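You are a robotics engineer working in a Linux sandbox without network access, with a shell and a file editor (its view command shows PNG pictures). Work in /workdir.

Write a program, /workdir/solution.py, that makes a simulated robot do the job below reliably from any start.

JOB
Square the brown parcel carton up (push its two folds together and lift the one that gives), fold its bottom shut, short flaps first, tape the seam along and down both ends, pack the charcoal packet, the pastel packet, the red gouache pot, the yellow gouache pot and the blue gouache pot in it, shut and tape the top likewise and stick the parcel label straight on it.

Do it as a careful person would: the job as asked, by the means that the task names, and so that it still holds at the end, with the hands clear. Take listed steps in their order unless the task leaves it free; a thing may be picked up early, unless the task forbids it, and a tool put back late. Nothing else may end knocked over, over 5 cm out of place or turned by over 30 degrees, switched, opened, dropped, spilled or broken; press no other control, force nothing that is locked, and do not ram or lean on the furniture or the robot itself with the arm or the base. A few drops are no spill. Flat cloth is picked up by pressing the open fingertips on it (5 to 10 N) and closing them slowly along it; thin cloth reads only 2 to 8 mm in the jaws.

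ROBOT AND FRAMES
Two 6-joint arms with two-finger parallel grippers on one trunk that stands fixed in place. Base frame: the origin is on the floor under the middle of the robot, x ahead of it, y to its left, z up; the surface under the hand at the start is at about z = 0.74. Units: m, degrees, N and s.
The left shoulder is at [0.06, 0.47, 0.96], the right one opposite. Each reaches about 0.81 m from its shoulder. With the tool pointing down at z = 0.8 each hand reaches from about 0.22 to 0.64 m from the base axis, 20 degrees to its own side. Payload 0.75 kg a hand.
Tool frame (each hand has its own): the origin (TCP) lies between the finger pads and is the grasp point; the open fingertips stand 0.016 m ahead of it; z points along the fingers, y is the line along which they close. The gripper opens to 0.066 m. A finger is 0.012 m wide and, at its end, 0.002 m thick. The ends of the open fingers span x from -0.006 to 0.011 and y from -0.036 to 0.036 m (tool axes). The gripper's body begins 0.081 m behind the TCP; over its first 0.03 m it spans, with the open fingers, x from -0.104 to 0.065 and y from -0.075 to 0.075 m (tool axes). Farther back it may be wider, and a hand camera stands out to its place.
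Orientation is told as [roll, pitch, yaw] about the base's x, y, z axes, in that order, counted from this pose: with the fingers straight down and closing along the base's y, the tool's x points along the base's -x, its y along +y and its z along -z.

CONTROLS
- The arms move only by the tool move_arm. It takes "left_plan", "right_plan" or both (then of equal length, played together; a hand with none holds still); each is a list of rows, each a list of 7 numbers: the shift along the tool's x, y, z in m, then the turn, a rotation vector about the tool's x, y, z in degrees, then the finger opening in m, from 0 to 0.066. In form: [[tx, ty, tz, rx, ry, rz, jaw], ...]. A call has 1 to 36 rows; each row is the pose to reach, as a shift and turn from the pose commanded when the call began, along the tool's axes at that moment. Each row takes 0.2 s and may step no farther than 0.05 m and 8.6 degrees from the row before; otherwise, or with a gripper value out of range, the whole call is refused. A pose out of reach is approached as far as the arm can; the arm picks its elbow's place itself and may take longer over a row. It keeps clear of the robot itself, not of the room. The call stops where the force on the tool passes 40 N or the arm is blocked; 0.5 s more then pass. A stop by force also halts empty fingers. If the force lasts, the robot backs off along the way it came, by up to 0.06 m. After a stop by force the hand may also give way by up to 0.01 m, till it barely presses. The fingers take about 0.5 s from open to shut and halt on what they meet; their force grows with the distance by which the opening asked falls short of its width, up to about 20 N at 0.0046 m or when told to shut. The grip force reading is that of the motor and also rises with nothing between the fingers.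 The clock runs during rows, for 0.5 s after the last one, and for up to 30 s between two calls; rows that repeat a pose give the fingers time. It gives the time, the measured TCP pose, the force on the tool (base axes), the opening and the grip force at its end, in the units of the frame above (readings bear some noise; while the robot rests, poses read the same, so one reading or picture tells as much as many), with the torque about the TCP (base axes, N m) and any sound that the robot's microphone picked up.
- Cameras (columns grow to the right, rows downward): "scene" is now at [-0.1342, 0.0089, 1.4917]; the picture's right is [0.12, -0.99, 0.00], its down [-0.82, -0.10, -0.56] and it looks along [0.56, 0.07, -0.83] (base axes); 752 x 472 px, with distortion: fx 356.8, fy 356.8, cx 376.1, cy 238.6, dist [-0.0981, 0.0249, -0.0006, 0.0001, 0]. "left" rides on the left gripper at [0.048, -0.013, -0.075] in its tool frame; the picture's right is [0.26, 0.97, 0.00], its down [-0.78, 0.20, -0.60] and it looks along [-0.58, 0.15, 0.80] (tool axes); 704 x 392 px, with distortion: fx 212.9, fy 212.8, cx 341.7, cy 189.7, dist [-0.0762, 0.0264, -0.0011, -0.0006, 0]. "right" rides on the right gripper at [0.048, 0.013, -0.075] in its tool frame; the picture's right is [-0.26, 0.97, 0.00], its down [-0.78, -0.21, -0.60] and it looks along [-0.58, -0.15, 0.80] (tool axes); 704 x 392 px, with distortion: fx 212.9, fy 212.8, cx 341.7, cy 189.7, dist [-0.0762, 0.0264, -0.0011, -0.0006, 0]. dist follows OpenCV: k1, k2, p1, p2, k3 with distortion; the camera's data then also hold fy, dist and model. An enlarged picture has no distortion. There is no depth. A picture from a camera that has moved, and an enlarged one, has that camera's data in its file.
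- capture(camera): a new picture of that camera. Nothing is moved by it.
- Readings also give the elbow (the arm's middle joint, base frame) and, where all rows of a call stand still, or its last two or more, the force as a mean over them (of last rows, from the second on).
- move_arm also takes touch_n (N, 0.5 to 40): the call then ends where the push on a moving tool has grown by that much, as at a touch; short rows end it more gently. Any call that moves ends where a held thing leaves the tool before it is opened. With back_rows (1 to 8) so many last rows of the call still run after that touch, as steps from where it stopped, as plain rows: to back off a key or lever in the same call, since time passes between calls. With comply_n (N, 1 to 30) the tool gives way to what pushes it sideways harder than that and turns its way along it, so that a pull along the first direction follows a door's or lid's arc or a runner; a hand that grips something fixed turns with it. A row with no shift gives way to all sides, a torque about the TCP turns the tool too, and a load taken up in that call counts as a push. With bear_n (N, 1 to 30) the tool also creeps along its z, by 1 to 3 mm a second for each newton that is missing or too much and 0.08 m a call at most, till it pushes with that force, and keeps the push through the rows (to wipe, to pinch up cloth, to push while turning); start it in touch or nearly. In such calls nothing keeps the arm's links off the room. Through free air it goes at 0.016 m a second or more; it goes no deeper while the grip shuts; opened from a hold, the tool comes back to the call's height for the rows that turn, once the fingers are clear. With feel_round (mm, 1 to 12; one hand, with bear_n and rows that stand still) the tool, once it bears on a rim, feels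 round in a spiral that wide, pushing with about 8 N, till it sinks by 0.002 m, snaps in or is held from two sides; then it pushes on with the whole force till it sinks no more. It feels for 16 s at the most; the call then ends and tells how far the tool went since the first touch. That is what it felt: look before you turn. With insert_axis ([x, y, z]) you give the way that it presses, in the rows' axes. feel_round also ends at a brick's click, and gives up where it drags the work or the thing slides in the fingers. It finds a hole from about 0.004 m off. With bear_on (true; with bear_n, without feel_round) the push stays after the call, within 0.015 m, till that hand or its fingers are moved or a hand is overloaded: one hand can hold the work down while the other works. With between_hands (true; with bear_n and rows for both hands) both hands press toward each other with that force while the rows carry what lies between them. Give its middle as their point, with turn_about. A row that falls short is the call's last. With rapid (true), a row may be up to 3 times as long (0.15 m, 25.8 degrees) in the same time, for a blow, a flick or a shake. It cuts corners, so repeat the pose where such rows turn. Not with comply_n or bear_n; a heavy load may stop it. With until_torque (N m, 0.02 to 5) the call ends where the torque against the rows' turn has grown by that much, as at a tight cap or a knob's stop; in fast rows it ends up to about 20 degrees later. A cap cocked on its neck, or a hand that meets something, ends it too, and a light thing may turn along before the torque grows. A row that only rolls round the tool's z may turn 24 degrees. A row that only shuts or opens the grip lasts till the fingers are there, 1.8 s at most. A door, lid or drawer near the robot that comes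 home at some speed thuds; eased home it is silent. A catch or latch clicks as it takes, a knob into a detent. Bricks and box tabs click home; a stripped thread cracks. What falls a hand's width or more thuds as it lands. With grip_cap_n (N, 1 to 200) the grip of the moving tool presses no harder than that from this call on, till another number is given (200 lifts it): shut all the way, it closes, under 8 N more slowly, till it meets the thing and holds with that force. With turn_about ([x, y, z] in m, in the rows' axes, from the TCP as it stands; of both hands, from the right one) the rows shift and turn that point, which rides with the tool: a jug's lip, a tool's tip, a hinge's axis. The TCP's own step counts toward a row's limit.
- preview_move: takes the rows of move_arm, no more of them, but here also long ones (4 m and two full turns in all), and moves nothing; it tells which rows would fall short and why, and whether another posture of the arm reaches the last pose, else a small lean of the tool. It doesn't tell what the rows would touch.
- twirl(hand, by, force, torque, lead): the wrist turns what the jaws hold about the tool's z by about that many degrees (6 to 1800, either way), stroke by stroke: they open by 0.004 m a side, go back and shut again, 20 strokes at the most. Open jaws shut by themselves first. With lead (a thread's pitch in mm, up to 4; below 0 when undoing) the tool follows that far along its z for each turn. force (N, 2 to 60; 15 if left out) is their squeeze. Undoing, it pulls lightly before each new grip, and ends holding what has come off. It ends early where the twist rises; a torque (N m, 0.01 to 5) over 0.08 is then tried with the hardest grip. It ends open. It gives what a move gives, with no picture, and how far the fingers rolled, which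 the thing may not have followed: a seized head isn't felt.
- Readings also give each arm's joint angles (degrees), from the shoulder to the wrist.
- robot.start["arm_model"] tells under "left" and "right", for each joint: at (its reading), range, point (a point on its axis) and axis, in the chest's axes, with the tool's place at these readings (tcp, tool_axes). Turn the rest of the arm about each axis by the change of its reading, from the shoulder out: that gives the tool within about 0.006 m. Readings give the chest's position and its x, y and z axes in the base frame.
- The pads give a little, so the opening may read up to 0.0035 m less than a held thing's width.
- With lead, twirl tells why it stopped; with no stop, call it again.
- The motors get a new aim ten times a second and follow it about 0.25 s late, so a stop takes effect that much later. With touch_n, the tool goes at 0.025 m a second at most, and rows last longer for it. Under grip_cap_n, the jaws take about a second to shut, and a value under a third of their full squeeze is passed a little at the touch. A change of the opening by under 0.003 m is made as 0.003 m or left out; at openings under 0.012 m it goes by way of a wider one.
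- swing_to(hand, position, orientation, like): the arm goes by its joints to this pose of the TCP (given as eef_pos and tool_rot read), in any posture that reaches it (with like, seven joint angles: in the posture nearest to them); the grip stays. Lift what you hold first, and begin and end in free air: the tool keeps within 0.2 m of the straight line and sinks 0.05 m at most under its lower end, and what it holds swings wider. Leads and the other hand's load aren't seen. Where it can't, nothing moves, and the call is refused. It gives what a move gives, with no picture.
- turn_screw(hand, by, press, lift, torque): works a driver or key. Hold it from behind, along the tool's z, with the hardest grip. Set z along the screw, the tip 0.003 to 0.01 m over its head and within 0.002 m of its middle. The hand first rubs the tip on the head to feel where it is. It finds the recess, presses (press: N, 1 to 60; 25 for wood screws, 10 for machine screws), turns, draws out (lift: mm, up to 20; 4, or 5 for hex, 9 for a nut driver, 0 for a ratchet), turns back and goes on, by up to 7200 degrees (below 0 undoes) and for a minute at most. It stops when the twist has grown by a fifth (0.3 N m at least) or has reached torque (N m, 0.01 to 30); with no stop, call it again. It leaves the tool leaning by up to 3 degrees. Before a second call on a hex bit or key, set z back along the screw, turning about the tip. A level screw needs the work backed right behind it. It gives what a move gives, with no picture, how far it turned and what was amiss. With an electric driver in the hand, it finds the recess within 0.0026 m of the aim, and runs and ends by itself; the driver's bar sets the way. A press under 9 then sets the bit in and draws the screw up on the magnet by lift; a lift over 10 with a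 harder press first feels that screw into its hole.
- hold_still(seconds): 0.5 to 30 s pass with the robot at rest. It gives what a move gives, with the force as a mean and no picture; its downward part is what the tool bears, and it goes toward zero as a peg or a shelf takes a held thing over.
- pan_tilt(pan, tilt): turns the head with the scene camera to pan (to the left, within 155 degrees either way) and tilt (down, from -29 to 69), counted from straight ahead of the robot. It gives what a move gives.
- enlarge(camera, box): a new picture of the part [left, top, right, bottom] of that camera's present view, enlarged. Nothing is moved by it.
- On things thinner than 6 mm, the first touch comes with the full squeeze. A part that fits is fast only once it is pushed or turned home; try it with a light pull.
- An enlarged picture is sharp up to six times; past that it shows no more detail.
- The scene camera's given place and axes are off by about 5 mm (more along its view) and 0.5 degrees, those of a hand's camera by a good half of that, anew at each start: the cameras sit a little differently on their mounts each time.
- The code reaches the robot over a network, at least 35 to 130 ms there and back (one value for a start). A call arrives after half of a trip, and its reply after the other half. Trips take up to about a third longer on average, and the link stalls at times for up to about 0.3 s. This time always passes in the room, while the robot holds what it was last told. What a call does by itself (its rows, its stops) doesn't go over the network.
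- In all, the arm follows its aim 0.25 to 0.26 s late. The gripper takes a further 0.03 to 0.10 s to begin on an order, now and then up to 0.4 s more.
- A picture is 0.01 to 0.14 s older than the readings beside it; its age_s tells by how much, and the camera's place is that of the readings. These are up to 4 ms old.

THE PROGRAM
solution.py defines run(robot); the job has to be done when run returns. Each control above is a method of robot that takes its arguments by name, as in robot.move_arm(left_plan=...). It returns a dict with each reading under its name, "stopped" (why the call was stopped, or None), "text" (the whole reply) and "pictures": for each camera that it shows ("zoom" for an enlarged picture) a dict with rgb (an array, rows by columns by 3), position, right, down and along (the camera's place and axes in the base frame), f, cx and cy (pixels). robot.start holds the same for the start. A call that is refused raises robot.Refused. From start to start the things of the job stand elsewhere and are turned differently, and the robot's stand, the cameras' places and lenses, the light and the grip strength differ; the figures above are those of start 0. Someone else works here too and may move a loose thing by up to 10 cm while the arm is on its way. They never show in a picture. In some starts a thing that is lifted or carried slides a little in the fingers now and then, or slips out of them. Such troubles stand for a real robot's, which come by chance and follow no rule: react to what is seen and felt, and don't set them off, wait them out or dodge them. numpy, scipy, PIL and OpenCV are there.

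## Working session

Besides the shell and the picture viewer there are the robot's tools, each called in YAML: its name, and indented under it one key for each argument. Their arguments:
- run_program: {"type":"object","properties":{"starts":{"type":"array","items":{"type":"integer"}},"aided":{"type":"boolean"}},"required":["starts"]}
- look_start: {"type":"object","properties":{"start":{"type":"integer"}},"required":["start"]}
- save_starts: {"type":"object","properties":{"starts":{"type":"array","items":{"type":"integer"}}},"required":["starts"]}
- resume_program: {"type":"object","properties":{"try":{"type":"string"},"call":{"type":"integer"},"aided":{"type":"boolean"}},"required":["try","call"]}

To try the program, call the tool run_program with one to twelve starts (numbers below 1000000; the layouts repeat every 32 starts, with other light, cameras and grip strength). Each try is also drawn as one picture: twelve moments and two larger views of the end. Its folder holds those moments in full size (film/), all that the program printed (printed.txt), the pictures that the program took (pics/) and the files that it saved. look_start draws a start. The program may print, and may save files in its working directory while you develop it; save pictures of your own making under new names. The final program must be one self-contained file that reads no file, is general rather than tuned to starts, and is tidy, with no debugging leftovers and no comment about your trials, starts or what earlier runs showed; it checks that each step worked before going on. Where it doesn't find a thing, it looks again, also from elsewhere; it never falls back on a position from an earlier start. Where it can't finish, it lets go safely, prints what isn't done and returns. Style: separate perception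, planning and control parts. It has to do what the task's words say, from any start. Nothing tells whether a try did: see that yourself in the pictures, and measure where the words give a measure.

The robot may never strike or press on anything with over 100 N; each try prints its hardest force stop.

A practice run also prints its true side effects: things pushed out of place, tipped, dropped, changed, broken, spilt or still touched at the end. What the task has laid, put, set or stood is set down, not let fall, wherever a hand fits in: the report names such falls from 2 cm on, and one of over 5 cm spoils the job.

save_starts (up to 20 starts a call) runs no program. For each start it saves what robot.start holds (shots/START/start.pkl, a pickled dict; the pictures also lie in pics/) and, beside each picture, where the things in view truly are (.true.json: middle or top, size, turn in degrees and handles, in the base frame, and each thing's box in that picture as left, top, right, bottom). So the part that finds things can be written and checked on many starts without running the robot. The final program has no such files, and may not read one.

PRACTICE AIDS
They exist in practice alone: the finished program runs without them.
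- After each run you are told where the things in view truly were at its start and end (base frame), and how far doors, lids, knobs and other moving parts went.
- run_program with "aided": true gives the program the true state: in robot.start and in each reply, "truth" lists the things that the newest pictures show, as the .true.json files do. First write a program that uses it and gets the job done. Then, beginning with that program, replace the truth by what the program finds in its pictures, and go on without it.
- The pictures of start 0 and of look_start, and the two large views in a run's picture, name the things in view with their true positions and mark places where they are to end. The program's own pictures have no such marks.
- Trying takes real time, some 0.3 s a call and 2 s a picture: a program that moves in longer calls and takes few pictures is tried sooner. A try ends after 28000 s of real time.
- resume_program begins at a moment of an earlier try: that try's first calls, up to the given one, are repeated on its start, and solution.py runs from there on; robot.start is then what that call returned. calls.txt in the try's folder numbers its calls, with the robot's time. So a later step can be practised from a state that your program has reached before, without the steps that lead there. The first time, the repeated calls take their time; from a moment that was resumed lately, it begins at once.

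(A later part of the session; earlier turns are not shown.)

```bash
cd /workdir; sed -n 1110,1700p solution.py
```

```text
        """One look for a thing within a distance of a place. Gives its frame, or None."""
        view = self.look(np.array([near[0], near[1], thing.foot]), reach + 0.55 * thing.size.max())
        seen = locate(view, thing, near, reach)
        return None if seen is None else seen[0]

    def shape_of(self, good, near, reach):
        """One of the goods as it stands, or tipped if it is a pot and that fits the picture clearly better."""
        view = self.look(np.array([near[0], near[1], good.foot]), reach + 0.03)
        shapes = [good] + [tipped(good)] * good.round
        marks = [-1.0 if seen is None else seen[1] for seen in (locate(view, shape, near, reach) for shape in shapes)]
        return shapes[-1] if marks[-1] > marks[0] + 0.15 else good

    def insist(self, name, attempt):
        """What an attempt to see something gives. Failing a first look it looks wider, then from other places."""
        found = attempt(0.0)
        if found is None:
            for hand in self.arms.free_hands():
                self.arms.park(hand)
            found = attempt(0.1)
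        for pan in (25, -25):
            if found is None:
                self.turn_head(pan)
                found = attempt(0.2)
                self.turn_head(0)
        if found is None:
            raise Trouble(f"the {name} is not to be seen")
        return found

    def find(self, thing, near, reach=0.11):
        return self.insist(thing.name, lambda wider: self.spot(thing, near, reach + wider))

    def room(self, leaving):
        """The free room on the table once the given solids have left it."""
        return Room(self.look(np.array([0.42, 0.0, TABLE_Z]), 0.33), leaving)

    def learn_backdrop(self, carton):
        """Notes what looks like card beside the carton, which has the given solids."""
        view = self.look(np.array([0.5, 0.0, TABLE_Z]), 0.6)
        alike = cv2.dilate((card(view) > -0.5).astype(np.uint8), np.ones((3, 3), np.uint8))
        self.backdrop = view, (alike > view.mask(carton, 6)).astype(np.float32)

    def carton(self, *expected, wider=0.0, behind=()):
        """The carton as it is seen, in the likeliest of the given states, or None if none fits about there."""
        view = self.look(expected[0].frame[:3, 3], 0.3 + wider / 2)
        whole, alike = self.backdrop
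        table = view.on_level(np.dstack(np.indices(view.seen.shape)[::-1]), TABLE_Z)
        view.seen &= (whole.sample(alike, table) < 0.5) & (view.mask(behind, 6) == 0)
        evidence = view.only_seen(card(view))
        found = max((state.fitted(view, evidence) for state in expected),
                    key=lambda state: taken_in(view, evidence, state.solids()))
        shown, for_it, against_it = agreement(view, evidence, found.solids())
        return found if shown > 0.3 and for_it > 0.45 and against_it < 0.27 else None

    def find_carton(self, *expected):
        return self.insist("carton", lambda wider: self.carton(*expected, wider=wider))

    def held_gun(self, before, doubt):
        """The hang and slide of the gun in the right hand, sought within a doubt of the earlier ones; None if not seen."""
        tool = self.arms.measured(RIGHT)
        view = self.look(place(tool @ invert(gun_grip()), GUN_ROLL + 0.02 * X), 0.17)
        evidence = view.only_seen(np.maximum(red(view), orange(view)))

        def solids(guess):
            return [place(tool @ invert(gun_grip(*guess)), corners) for corners in GUN_COLOURED]

        found = refine(lambda guess: taken_in(view, evidence, solids(guess)), before, doubt)
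        shown, for_it, _ = agreement(view, evidence, solids(found))
        plausible = abs(found[0] - GUN_HANG) < 35 and abs(found[1]) < 0.03
        return found if plausible and shown > 0.5 and for_it > 0.4 else None

    def sheet(self, corners_at):
        """The shifts and the skew with which a label's model fits what is seen, or None if no label is about there."""
        expected = corners_at(np.zeros(3))
        view = self.look(expected.mean(axis=0), 0.1)
        evidence = view.only_seen(paper(view, expected))
        found = refine(lambda guess: taken_in(view, evidence, [corners_at(guess)]), np.zeros(3), [0.006, 0.005, 3])
        shown, for_it, _ = agreement(view, evidence, [corners_at(found)])
        rim = rim_share(view, evidence, [corners_at(found)])
        bare_card = agreement(view, all_of(card(view), -white(view)), [corners_at(found)])[1]
        return found if shown > 0.5 and for_it > 0.6 and rim < 0.4 and bare_card < 0.7 else None

    def held_label(self):
        """The right hand's pose on the label that it holds, or None if it is not seen there."""
        found = self.sheet(lambda guess: hanging_label(self.arms.measured(RIGHT), *guess))
        return None if found is None else label_grip(*found[1:])

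    def stuck_label(self, spot):
        """The frame of the label that lies about on a spot, or None if it is not seen there."""
        found = self.sheet(lambda guess: LABEL.at(spot @ level(*guess[:2], 0.0, guess[2]))[0])
        return None if found is None else spot @ level(*found[:2], 0.0, found[2])


# ======================================================================================
# Planning: hand poses
# ======================================================================================

SIGN = {LEFT: -1, RIGHT: 1}  # the end of the carton's x axis at which each hand works


def pitched(direction, pitch):
    cos, sin = cos_sin(pitch)
    return cos * unit(direction) - sin * Z


def level_jaws(direction, pitch):
    """Tool axes along a level direction, pitched down, closing sideways and with the camera underneath."""
    return tool_axes(pitched(direction, pitch), np.cross(Z, direction))


def with_point_at(point, rotation, local):
    """The tool pose that brings a point of the tool frame to a place."""
    return pose(point - rotation @ local, rotation)


def tip_corners(jaw):
    return FINGERTIP + block((-0.0055, 0.0055), (-jaw / 2 - 0.002, jaw / 2 + 0.002), (0.001,))


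def touching(point, normal, rotation, jaw):
    """The fingertips over a point of a surface, with their nearest corner on it."""
    corners = tip_corners(jaw) @ rotation.T
    middle = corners.mean(axis=0)
    return pose(point - middle - normal * ((corners - middle) @ normal).min(), rotation)


def both(poses_of, *arguments):
    """Paths for both hands, from a function of the hand and one waypoint's arguments."""
    return {hand: [poses_of(hand, *values) for values in zip(*arguments)] for hand in HANDS}


def away(hand, tool):
    """A short way back along the fingers and up, as far as the arm easily reaches."""
    path = [backed(tool, 0.04), raised(backed(tool, 0.04), np.clip(1.0 - tool[2, 3], 0.0, 0.08))]
    return [tool] + [waypoint for waypoint in path if stretch(hand, waypoint) < 0.595]


def drawn_in(hand, tool):
    """The pose, moved toward the shoulder as far as it takes for the arm to reach it easily."""
    wrist = backed(tool, HAND)[:3, 3] - SHOULDER[hand]
    excess = np.hypot(*wrist[:2]) - np.sqrt(EASY_STRETCH ** 2 - wrist[2] ** 2)
    return shifted(tool, -max(excess, 0.0) * unit(wrist * [1, 1, 0]))


# Making room --------------------------------------------------------------------------

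GUN_ASIDE = np.array([0.345, -0.305])
SQUARING_PLACE = np.array([0.485, 0.02, -90.0])


def outline(xs, ys, count=12):
    return block(np.linspace(*xs, count), np.linspace(*ys, count), (0.0,))


GUN_BULK = (drum(*GUN_ROLL[:2], ROLL_RADIUS, (0.0, 0.056)), block((-0.155, -0.03), (-0.03, 0.0), (0.0, 0.05)),
            block((-0.04, 0.0), (-0.03, 0.035), (0.0, 0.01)),
            np.vstack([drum(*GUN_ROLLER[:2], 0.016, (0.0, 0.058)), block((0.06,), (-0.03, 0.04), (0.0, 0.058))]))
GUN_FLANK = np.vstack([np.linspace(GUN_ROLL - ROLL_RADIUS * Y, end, 12) for end in ([-0.155, -0.03, 0.0], GUN_ROLLER - 0.016 * Y)])


def gun_bulk(gun):
    return [place(gun, corners) for corners in GUN_BULK]


def drawing_hold(gun):
    """Straight down on the handle, with the hand's camera toward its tail and so clear of the label feeder."""
    return gun @ pose(GUN_HOLD + GUN_Z * Z, DOWN)


def gun_hold(gun):
    """With the hand's camera toward the roller, so that the wrist can follow the seam."""
    return drawing_hold(gun) @ level(0, 0, 0, 180)


def gun_aside(label):
    """Where the gun lies least in the way: near the robot, with its roll as far right as the label feeder allows."""
    def cost(frame):
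        flank = place(invert(label) @ frame, GUN_FLANK)[:, :2]
        gap = np.linalg.norm(np.maximum(np.abs(flank - FEEDER_MIDDLE) - FEEDER_HALF, 0), axis=1).min()
        return abs(left_of_best(frame)) + 0.0003 * yaw_of(frame) - 5 * min(gap, 0.012)

    return min((level(GUN_ASIDE[0], y, TABLE_Z, yaw) for y in np.arange(GUN_ASIDE[1] - 0.008, -0.2, 0.002)
                for yaw in (0, 4, 8, 12)), key=cost)


def left_of_best(gun):
    """How far the lying gun's roll is from where it would be least in the way."""
    return place(gun, GUN_ROLL)[1] - GUN_ROLL[1] - GUN_ASIDE[1]


def squaring_place(room):
    """Where the flat carton, with the fingers beside both its folds, has room."""
    half = FLAT_HALF + CARD
    needed = np.vstack([outline((-half, half), (-0.137, 0.137), 30), outline((-half - 0.03, -half), (-0.045, 0.045)),
                        outline((half, half + 0.045), (-0.025, 0.025))])

    def cost(change):
        x, y, yaw = SQUARING_PLACE + change
        gap = room.around(place(level(x, y, TABLE_Z, yaw), needed))
        return np.linalg.norm(change * [1, 1, 0.004]) - 5 * min(gap, 0.012)

    changes = block(np.arange(-0.04, 0.021, 0.01), np.arange(-0.05, 0.051, 0.005), (-9, -6, -3, 0, 3, 6, 9))
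    x, y, yaw = SQUARING_PLACE + min(changes, key=cost)
    return level(x, y, TABLE_Z, yaw)


def on_flat_carton(hand, flat, height):
    """The open fingertips over the flat carton's walls."""
    rotation = level_jaws(-SIGN[hand] * flat[:3, 0], 65)
    return touching(place(flat, [SIGN[hand] * 0.125, 0.0, 0.008 + height]), Z, rotation, JAW_OPEN)


# Squaring -----------------------------------------------------------------------------

FRONT_CORNER = FINGERTIP + [-0.0055, 0.0, 0.001]
KNIFE_EDGE = FINGERTIP + [0.0, -JAW_OPEN / 2, 0.001]
OVERBEND = 135
FOLD_HEIGHTS = (0.001, 0.0025, -0.001, 0.0, 0.004)  # the right fold gives only to a push at the level of its crease
SQUEEZES = {LEFT: ((70, 90, 105, 135), (0.012, 0.013, 0.011, 0.006)), RIGHT: ((35, 90, 100), (0.012, 0.007, 0.005))}


def at_fold(hand, flat, angle, squeeze, height):
    """The left fingertips at the left fold, or the right hand's lower fingertip at the right one.

    Up to square the right fold rises round the crease next to it. Beyond, it stays and the left fold rises.
    Unless a squeeze is given, the hand aims as far inside the fold as it takes to move it at that angle.
    """
    squeeze = np.interp(angle, *SQUEEZES[hand]) if squeeze is None else squeeze
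    crease = np.array([LENGTH - FLAT_HALF, 0.0, CARD])
    (cos, sin), (cos_over, sin_over) = cos_sin(min(angle, 90)), cos_sin(max(angle - 90, 0))
    right = crease + WIDTH * np.array([cos, 0.0, sin]) - 0.001 * Z
    left = crease + LENGTH * np.array([-cos_over, 0.0, sin_over])
    left += [np.interp(angle, [30, 90], [0, -CARD]), 0.0, np.interp(angle, [30, 90], [0.001, 0.012])]
    inward = -SIGN[hand] * unit(right - left)
    if hand == LEFT:
        rotation = level_jaws(flat[:3, 0], np.interp(angle, [35, 88, 120], [74, 43, 25]))
        return with_point_at(place(flat, left + squeeze * inward + height * Z), rotation, FRONT_CORNER)
    rotation = tool_axes(pitched(-flat[:3, 0], np.interp(angle, [10, 60, 90, 140], [75, 45, 45, 25])), Z)
    return with_point_at(place(flat, right + squeeze * inward + height * Z), rotation, KNIFE_EDGE)


def off_fold(hand, tool, flat):
    along = flat[:3, 0]
    offsets = (0.03 * (Z - along), 0.15 * Z - 0.05 * along) if hand == LEFT else (0.04 * along, 0.06 * (Z + along))
    return [shifted(tool, offset) for offset in offsets]


# Moving the carton --------------------------------------------------------------------

FOLDING_PLACE = np.array([0.35, 0.0, -90.0])
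BOTTOM_TAPING_PLACE, TOP_TAPING_PLACE = np.array([0.355, -0.062, -38.0]), np.array([0.374, -0.067, -37.0])
TIPPING_PLACE, PACKING_PLACE = np.array([0.40, 0.03, -90.0]), np.array([0.365, 0.05, -90.0])
LABELLING_PLACE = np.array([0.345, 0.02, -105.0])
BOTTOM_UP_Z, UPRIGHT_Z = TABLE_Z + LONG_HINGE + FLAP, TABLE_Z + LID


def standing(spot, height):
    return level(spot[0], spot[1], height, spot[2])


def clear_of_gun(spot, gun):
    """A place for the carton, moved away from a gun that lies too far left, and turned to stay within reach."""
    return spot + np.clip(left_of_best(gun), 0.0, 0.035) * np.array([0.0, 1.0, 200.0])


def round_short_flap(hand, carton, angle=90.0, bend=0.0, back=0.0):
    """The jaws round the free edge of a short flap, which is bent outward; the walls are at the given angle."""
    wall = np.array([*cos_sin(angle), 0.0])
    outward = SIGN[hand] * np.cross(wall, Z)
    flap = turn(wall, SIGN[hand] * bend) @ Z
    point = SIGN[hand] * LENGTH / 2 * X + CARD / 2 * outward + 0.04 * wall + SHORT_HINGE * Z + 0.062 * flap
    cos, sin = cos_sin(20)
    return backed(carton @ pose(point, tool_axes(-cos * flap - sin * wall, np.cross(flap, wall))), back)


def standing_up(carton, goal):
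    """Frames that take the lying carton to where it stands."""
    lifted = pose([0.45, 0.02, 0.93], goal[:3, :3] @ turn(X, 90))
    return [raised(carton, 0.01), raised(carton, 0.05), lifted, raised(blend(lifted, goal, 0.5), 0.025),
            raised(goal, 0.03), goal]


@dataclass(frozen=True)
class Hold:
    """Fingertips side by side on the end walls. They grip with their ends or their sides, but not aslant."""
    across: float
    height: float
    pitch: float
    jaw: float
    squeeze: float

    def at(self, hand, carton, gap):
        outward = SIGN[hand] * X
        point = (END + gap) * outward + [0.0, self.across, self.height]
        return carton @ touching(point, outward, level_jaws(-outward, self.pitch), self.jaw)

    def way_to(self, hand, carton):
        """From the side of the hand's shoulder, with the hand's body above the long flaps."""
        if not self.pitch:
            return [raised(self.at(hand, carton, 0.03), 0.1), self.at(hand, carton, 0.02)]
        above = replace(self, height=0.05, pitch=85).at(hand, carton, 0.02)
        nearer = carton[:3, 1] * np.sign((SHOULDER[hand] - carton[:3, 3]) @ carton[:3, 1])
        return [shifted(above, 0.06 * nearer + 0.04 * Z), above, self.at(hand, carton, 0.014)]


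TIPPING_HOLD = Hold(-0.05, 0.0, 0, 0.05, 0.011)


def sliding_hold(frames):
    """Amid the end walls, or nearer to the shoulders where the carton stands or goes too far off for that."""
    height = 0.015 if frames[0][2, 3] < BOTTOM_UP_Z - 0.01 else -0.025
    holds = [Hold(across, height, 72, JAW_OPEN, 0.009) for across in (0.0, -0.025, -0.05)]
    return next((hold for hold in holds
                 if all(stretch(hand, hold.at(hand, frame, 0.02)) < 0.595 for hand in HANDS for frame in frames)), holds[-1])


def sliding(carton, goal):
    return [blend(carton, goal, share) for share in np.linspace(0, 1, 7)]


def tipping(carton):
    """Frames in which the carton is rolled onto its far wall, close above the table."""
    frames = []
    for angle in range(0, 91, 10):
        cos, sin = cos_sin(angle)
        middle = [np.interp(angle, [0, 90], [TIPPING_PLACE[0], 0.48]), TIPPING_PLACE[1], TABLE_Z + 0.02]
        frames.append(pose(middle + ((LONG_HINGE + FLAP) * cos + SIDE * sin) * Z, turn(Z, -90) @ turn(X, -angle)))
    return [raised(carton, 0.02)] + frames + [raised(frames[-1], -0.02)]


# Folding ------------------------------------------------------------------------------

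PUSHING_JAW, HOLDING_JAW = 0.04, 0.052
SHORT_OVERBEND = 160
FLAP_SIDESTEPS = (-0.003, -0.011, 0.005)  # across the carton, tried in turn while a hand catches on a long flap
HOLDING_AXES = level_jaws(X - 0.35 * Y, 53)


def on_flap(hinge, inward, angle, rotation, jaw, depth=0.0, radius=0.05):
    """Fingertips on the outer face of a flap that is folded in by an angle, in the carton's frame."""
    cos, sin = cos_sin(angle)
    normal = sin * Z - cos * inward
    return touching(hinge + radius * (sin * inward + cos * Z) + (CARD / 2 - depth) * normal, normal, rotation, jaw)


def on_short_flap(hand, carton, angle):
    """The hands' cameras face each other, for that is their slimmer side."""
    inward = -SIGN[hand] * X
    rotation = rolled(level_jaws(inward, np.interp(angle, [60, 150], [65, 88])), 180)
    return carton @ on_flap(SHORT_HINGE * Z - (END - CARD / 2) * inward, inward, angle, rotation, PUSHING_JAW)


def on_long_flap(hand, carton, angle, depth=0.0):
    """The left hand has the far flap and reaches it along the seam, so that it can go on to hold both."""
    inward = SIGN[hand] * Y
    hinge = LONG_HINGE * Z - (SIDE - CARD / 2) * inward
    if hand == RIGHT:
        return carton @ on_flap(hinge + np.interp(angle, [55, 90], [-0.02, 0.025]) * X, inward, angle,
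                                level_jaws(Y - 0.4 * X, 53), PUSHING_JAW, depth, 0.058)
    rotation = level_jaws(X - np.interp(angle, [-40, 10], [1.1, 0.35]) * Y, np.interp(angle, [-40, 10], [42, 53]))
    return carton @ on_flap(hinge + np.interp(angle, [-40, 10, 55, 90], [0.019, 0.009, 0.009, -0.025]) * X, inward, angle,
                            rotation, HOLDING_JAW, depth, np.interp(angle, [30, 90], [0.062, 0.044]))


def spreading(hand, carton, angle):
    """The shut fingertips on the inner face of a long flap that is bent outward by an angle.

    Both hands push toward the left end, where the left one can reach the far flap.
    """
    outward = -SIGN[hand] * Y
    along = SIGN[hand] * np.interp(angle, [-22, 0], [0.02, 0]) - 0.05
    return carton @ on_flap(LONG_HINGE * Z + (SIDE - CARD / 2) * outward + along * X, outward, angle,
                            rolled(level_jaws(-SIGN[hand] * X, 66), 180), 0.0, radius=0.06)


def astride_seam(carton, depth):
    """The left fingertips on both long flaps, toward their near end."""
    return carton @ touching(np.array([-0.055, 0.0, LID - depth]), Z, HOLDING_AXES, HOLDING_JAW)


def beside_seam(carton, depth):
    """The left fingertips on the far flap, out of the tape gun's way."""
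    return carton @ touching(np.array([-0.02, 0.06, LID - depth]), Z, level_jaws(X - 1.5 * Y, 47), HOLDING_JAW)


# Packing ------------------------------------------------------------------------------

# Where the goods stand, clear of the sweep of the short flaps, and the pitch at which the hand fits in there.
SLOTS = dict(zip(GOODS, ((-0.0485, 0.0, 82), (0.0485, 0.0, 82), (0.0, 0.052, 66), (0.0, -0.052, 103), (0.0, 0.0, 80))))
SPREAD = 36
CLEAR_OF_FLAPS = UPRIGHT_Z + SHORT_HINGE + FLAP + 0.018


def goods_grip(good, low=False):
    """The hand's pose in the frame of one of the goods. A low grip also takes a pot that lies on its side."""
    height = good.size[2] + 0.001 if not good.round else 0.031 if low else 0.042
    return pose(height * Z, level_jaws(X, SLOTS[good][2]))


def within(carton, frame):
    return bool(np.all(np.abs(place(invert(carton), frame[:3, 3])[:2]) < (END, SIDE)))


def goods_hold(shape, frame, grip, carton, others):
    """The hand on a thing, turned for a hold within reach that clears the carton's flaps and the other things."""
    def cost(turned):
        tool = turned @ grip
        hand = place(tool, np.vstack(HAND_SOLIDS))
        fingers = place(tool, block((0,), (-0.045, 0.045), (0,)))
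        gap = min([np.linalg.norm(fingers[:, :2] - other[:2, 3], axis=1).min() for other in others], default=1)
        in_deck = np.minimum(DECK[:, 0].max() + 0.015 - hand[:, 0], DECK[0, 2] + 0.025 - hand[:, 2]).max()
        in_flaps = place(invert(carton), hand)[:, 0].max() + END + 0.015
        too_far = stretch(LEFT, raised(tool, 0.05)) - EASY_STRETCH
        return abs(yaw_of(turned)) + 4000 * np.maximum([in_deck, in_flaps, too_far, 0.045 - gap], 0).sum()

    return min((frame @ level(0, 0, 0, yaw) for yaw in range(0, 360, 10 if shape.round else 180)), key=cost) @ grip


def into_slot(good, carton):
    """Frames of a thing from over the carton's near flap down to its place; it leans toward the middle."""
    along, across, _ = SLOTS[good]
    floor = -LID + CARD * (2 if along else 1)
    slot = carton @ pose([along, across, floor], turn(Y, -150 * along) @ turn(Z, 90))
    high = carton @ level(-0.06, 0.0, CLEAR_OF_FLAPS - carton[2, 3], 90)
    inside = carton @ pose([along / 3, across / 2, 0.055], invert(carton)[:3, :3] @ slot[:3, :3])
    return [high, inside, shifted(slot, 0.032 * Z - 0.1 * along * carton[:3, 0]), slot]


# Taping -------------------------------------------------------------------------------

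# Each waypoint: the roller's place along the seam, its height over the lid, and the rise of the handle.
OVER_FAR_END = (0.115, 0.04, 100)


@dataclass(frozen=True)
class Stroke:
    """The roller comes by some waypoints, is pressed on at the first of the next, rolls along those and leaves.

    Pressing changes a waypoint as given per metre; on the walls that makes up for the gun twisting in the jaws.
    It goes on till the hand lags by the firm length, or to the deepest. Afterward the tape shows at the spots, with
    more than the given contrast. While spots stay bare, the sidesteps across the seam are tried in turn.
    """
    coming: tuple
    rolling: tuple
    leaving: tuple
    pressing: tuple
    firm: float
    deepest: float
    spots: tuple
    contrast: float
    sidesteps: tuple = (0.0, 0.011, -0.011)


def wall_spots(end):
    return tuple((end * END, 0, LID - depth) for depth in (0.013, 0.024, 0.035))


def lid_spots(end):
    return tuple((end * along, 0, LID) for along in np.arange(0.006, 0.112, 0.013))


ON_WALL = END - 0.001 + ROLLER_RADIUS
UP_FAR_WALL = Stroke(((0.165, 0.045, 105), (0.168, -0.034, 119)),
                     tuple((ON_WALL, height, np.interp(height, [0.0, 0.03], [120, 112]))
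                           for height in (-0.034, -0.046, -0.012, -0.027, 0.002, -0.013, 0.012, 0.0, 0.03)),
                     (OVER_FAR_END,), (-1, 0.35, 220), 0.0145, 0.044, wall_spots(1), 0.12, (0.004, 0.015, 0.026, -0.008))
ALONG_FAR_HALF = Stroke(((0.09, 0.045, 87),),
                        tuple((x, ROLLER_RADIUS, np.interp(x, [0.008, 0.07], [96, 85]))
                              for x in (0.09, 0.106, 0.09, 0.07, 0.04, 0.008)),
                        ((0.008, 0.035, 96),), (0, -1, 0), 0.011, 0.024, lid_spots(1), 0.04)
ALONG_NEAR_HALF = Stroke(((0.018, 0.045, 95),),
                         tuple((x, ROLLER_RADIUS, 93 + 60 * x) for x in (0.018, -0.025, -0.07, -0.122)),
                         ((-0.135, 0.035, 80),), (0, -1, 0), 0.011, 0.024, lid_spots(-1), 0.04)
DOWN_NEAR_WALL = Stroke(((-0.168, 0.045, 55), (-0.168, -0.006, 37)),
                        tuple((-ON_WALL, *rest) for rest in ((-0.014, 34), (-0.005, 34), (-0.02, 34), (-0.034, 34),
                                                             (-0.046, 34), (-0.046, 48))),
                        ((-0.16, -0.03, 52), (-0.165, 0.035, 60)), (1, 0.5, -230), 0.011, 0.04, wall_spots(-1), 0.07)
STROKES = (UP_FAR_WALL, ALONG_FAR_HALF, ALONG_NEAR_HALF, DOWN_NEAR_WALL)
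SNAGGED_LAG = 0.018  # the roller lags by this much along a face when it is caught on an edge


def behind_far_wall(carton):
    """The way to some places from which the hand's camera sees the end wall that the scene camera cannot."""
    points = [[0.18, -0.08, LID + 0.055]] + [[0.18, across, LID + 0.008] for across in (0.0, -0.014, 0.014)]
    return [drawn_in(RIGHT, carton @ pose(point, level_jaws(-X, 88))) for point in points]


def gun_on(carton, along, height, rise):
    """The gun over the seam; it leans a little toward the shoulder where the arm would be too stretched."""
    cos, sin = cos_sin(rise)
    handle = sin * Z - cos * X
    upright = np.column_stack([-handle, np.cross(Y, handle), -Y])

    def leaning(angle):
        return carton @ with_point_at(np.array([along, 0.0, LID + height]), turn(X, angle) @ upright, ROLLER)

    leans = [12, 6, 0]
    return leaning(np.interp(EASY_STRETCH, [stretch(RIGHT, leaning(lean) @ gun_grip()) for lean in leans], leans))


def beyond_carton(carton):
    """A gun pose on the way between its resting place and the far end of the seam."""
    return shifted(gun_on(carton, 0.155, 0.032, 105), -0.11 * carton[:3, 1])


def off_carton(carton, gun):
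    """Gun poses that take the roller from wherever it is on the carton to over the far end of the seam."""
    along, across, _ = place(invert(carton) @ gun, ROLLER)
    if abs(across) > 0.05:
        return []
    if abs(along) < END:
        return [gun_on(carton, along, 0.05, 95), gun_on(carton, *OVER_FAR_END)]
    waypoints = [(0.168, 0.035, 105)] if along > 0 else [*DOWN_NEAR_WALL.leaving, (0.0, 0.05, 90)]
    return [gun_on(carton, *waypoint) for waypoint in waypoints + [OVER_FAR_END]]


def pivoted(gun, angle):
    """The gun with its handle raised by an angle and its roller end still on the table, from where it would fall flat."""
    nose = pose(np.vstack(GUN_BULK)[:, 0].max() * X)
    return gun @ nose @ pose(np.zeros(3), turn(Y, angle)) @ invert(nose)


def lifting(gun):
    """Hand poses along which the lying gun swings down in the jaws, till it hangs free."""
    swinging = [pivoted(gun, angle) @ gun_grip(angle, 0.0) for angle in np.linspace(0, GUN_HANG, 5)[1:]]
    return swinging + [raised(swinging[-1], 0.035)]


def laying_down(gun, hang, slide):
    """Hand poses from where the hanging gun's roller end meets the table, to where the hand took the lying gun."""
    gun = gun @ pose((GUN_SLIDE / 2 - slide) * X)
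    return [pivoted(gun, (hang - 14) * share) @ gun_grip(hang * share, slide) for share in np.linspace(1, 0, 4)]


def way_to_seam(gun, carton):
    """Gun poses from where it hangs over its resting place to beside the far end of the seam."""
    high = raised(pivoted(gun, GUN_HANG), 0.1)
    return [high] + swung(high, beyond_carton(carton))


def swung(first, second, count=8):
    """Gun poses from one to the other, with the roller on a straight line."""
    middle = pose(ROLLER)
    return [blend(first @ middle, second @ middle, share) @ invert(middle) for share in np.linspace(0, 1, count + 1)[1:]]


# Labelling ----------------------------------------------------------------------------

NEAREST_WRIST = 0.2  # to the shoulder's upright axis; any nearer and the arm meets the robot's body


def pinch_on(label, along, height, bend=LABEL_BEND):
    """The frame of the label's held end, which is bent up so that the hand clears what the label lies on."""
    return label @ pose([LABEL_LENGTH / 2 - LABEL_FREE + along, 0.0, height], turn(Y, bend))


def at_feeder(label, along, height):
    """The hand at the label's end; it is steeper where the feeder stands close to the robot."""
    bends = [LABEL_BEND + 25, LABEL_BEND + 12, LABEL_BEND]
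    wrists = [backed(pinch_on(label, along, height, bend) @ label_grip(), HAND)[:3, 3] - SHOULDER[RIGHT] for bend in bends]
    bend = np.interp(-NEAREST_WRIST, [-np.hypot(*wrist[:2]) for wrist in wrists], bends)
    return pinch_on(label, along, height, bend) @ label_grip()


def to_label(label):
    return [at_feeder(label, *offset) for offset in ((-0.015, 0.08), (-0.025, 0.02), (-0.025, 0), (0, 0))]


def peeling(label):
    return [at_feeder(label, *offset) for offset in ((0.005, 0.025), (0.02, 0.055), (0.035, 0.085), (0.04, 0.15))]


def label_place(carton):
    """Amid the far long flap, with the free end toward the left hand."""
    return carton @ level(0.005, SIDE / 2 - 0.001, LID, 180)


def laying(spot):
    """Frames of the held end, from where the free end meets the carton till the label lies on it."""
    chords = ((LABEL_BEND + LABEL_DROOP, 1.0), (45, 0.995), (35, 0.985), (25, 0.98), (15, 0.98))
    return [pinch_on(spot, LABEL_FREE * (1 - share * cos_sin(angle)[0]), LABEL_FREE * share * cos_sin(angle)[1])
            for angle, share in chords]


def off_label(tool, label):
    return [shifted(tool, label[:3, :3] @ offset) for offset in ([-0.012, 0, -0.006], [-0.035, 0, -0.004], [-0.05, 0, 0.08])]


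def on_label(label, along, depth, jaw):
    """The left fingertips on the label."""
    return label @ touching(np.array([along, 0.0, -depth]), Z, level_jaws(-X, 60), jaw)
```

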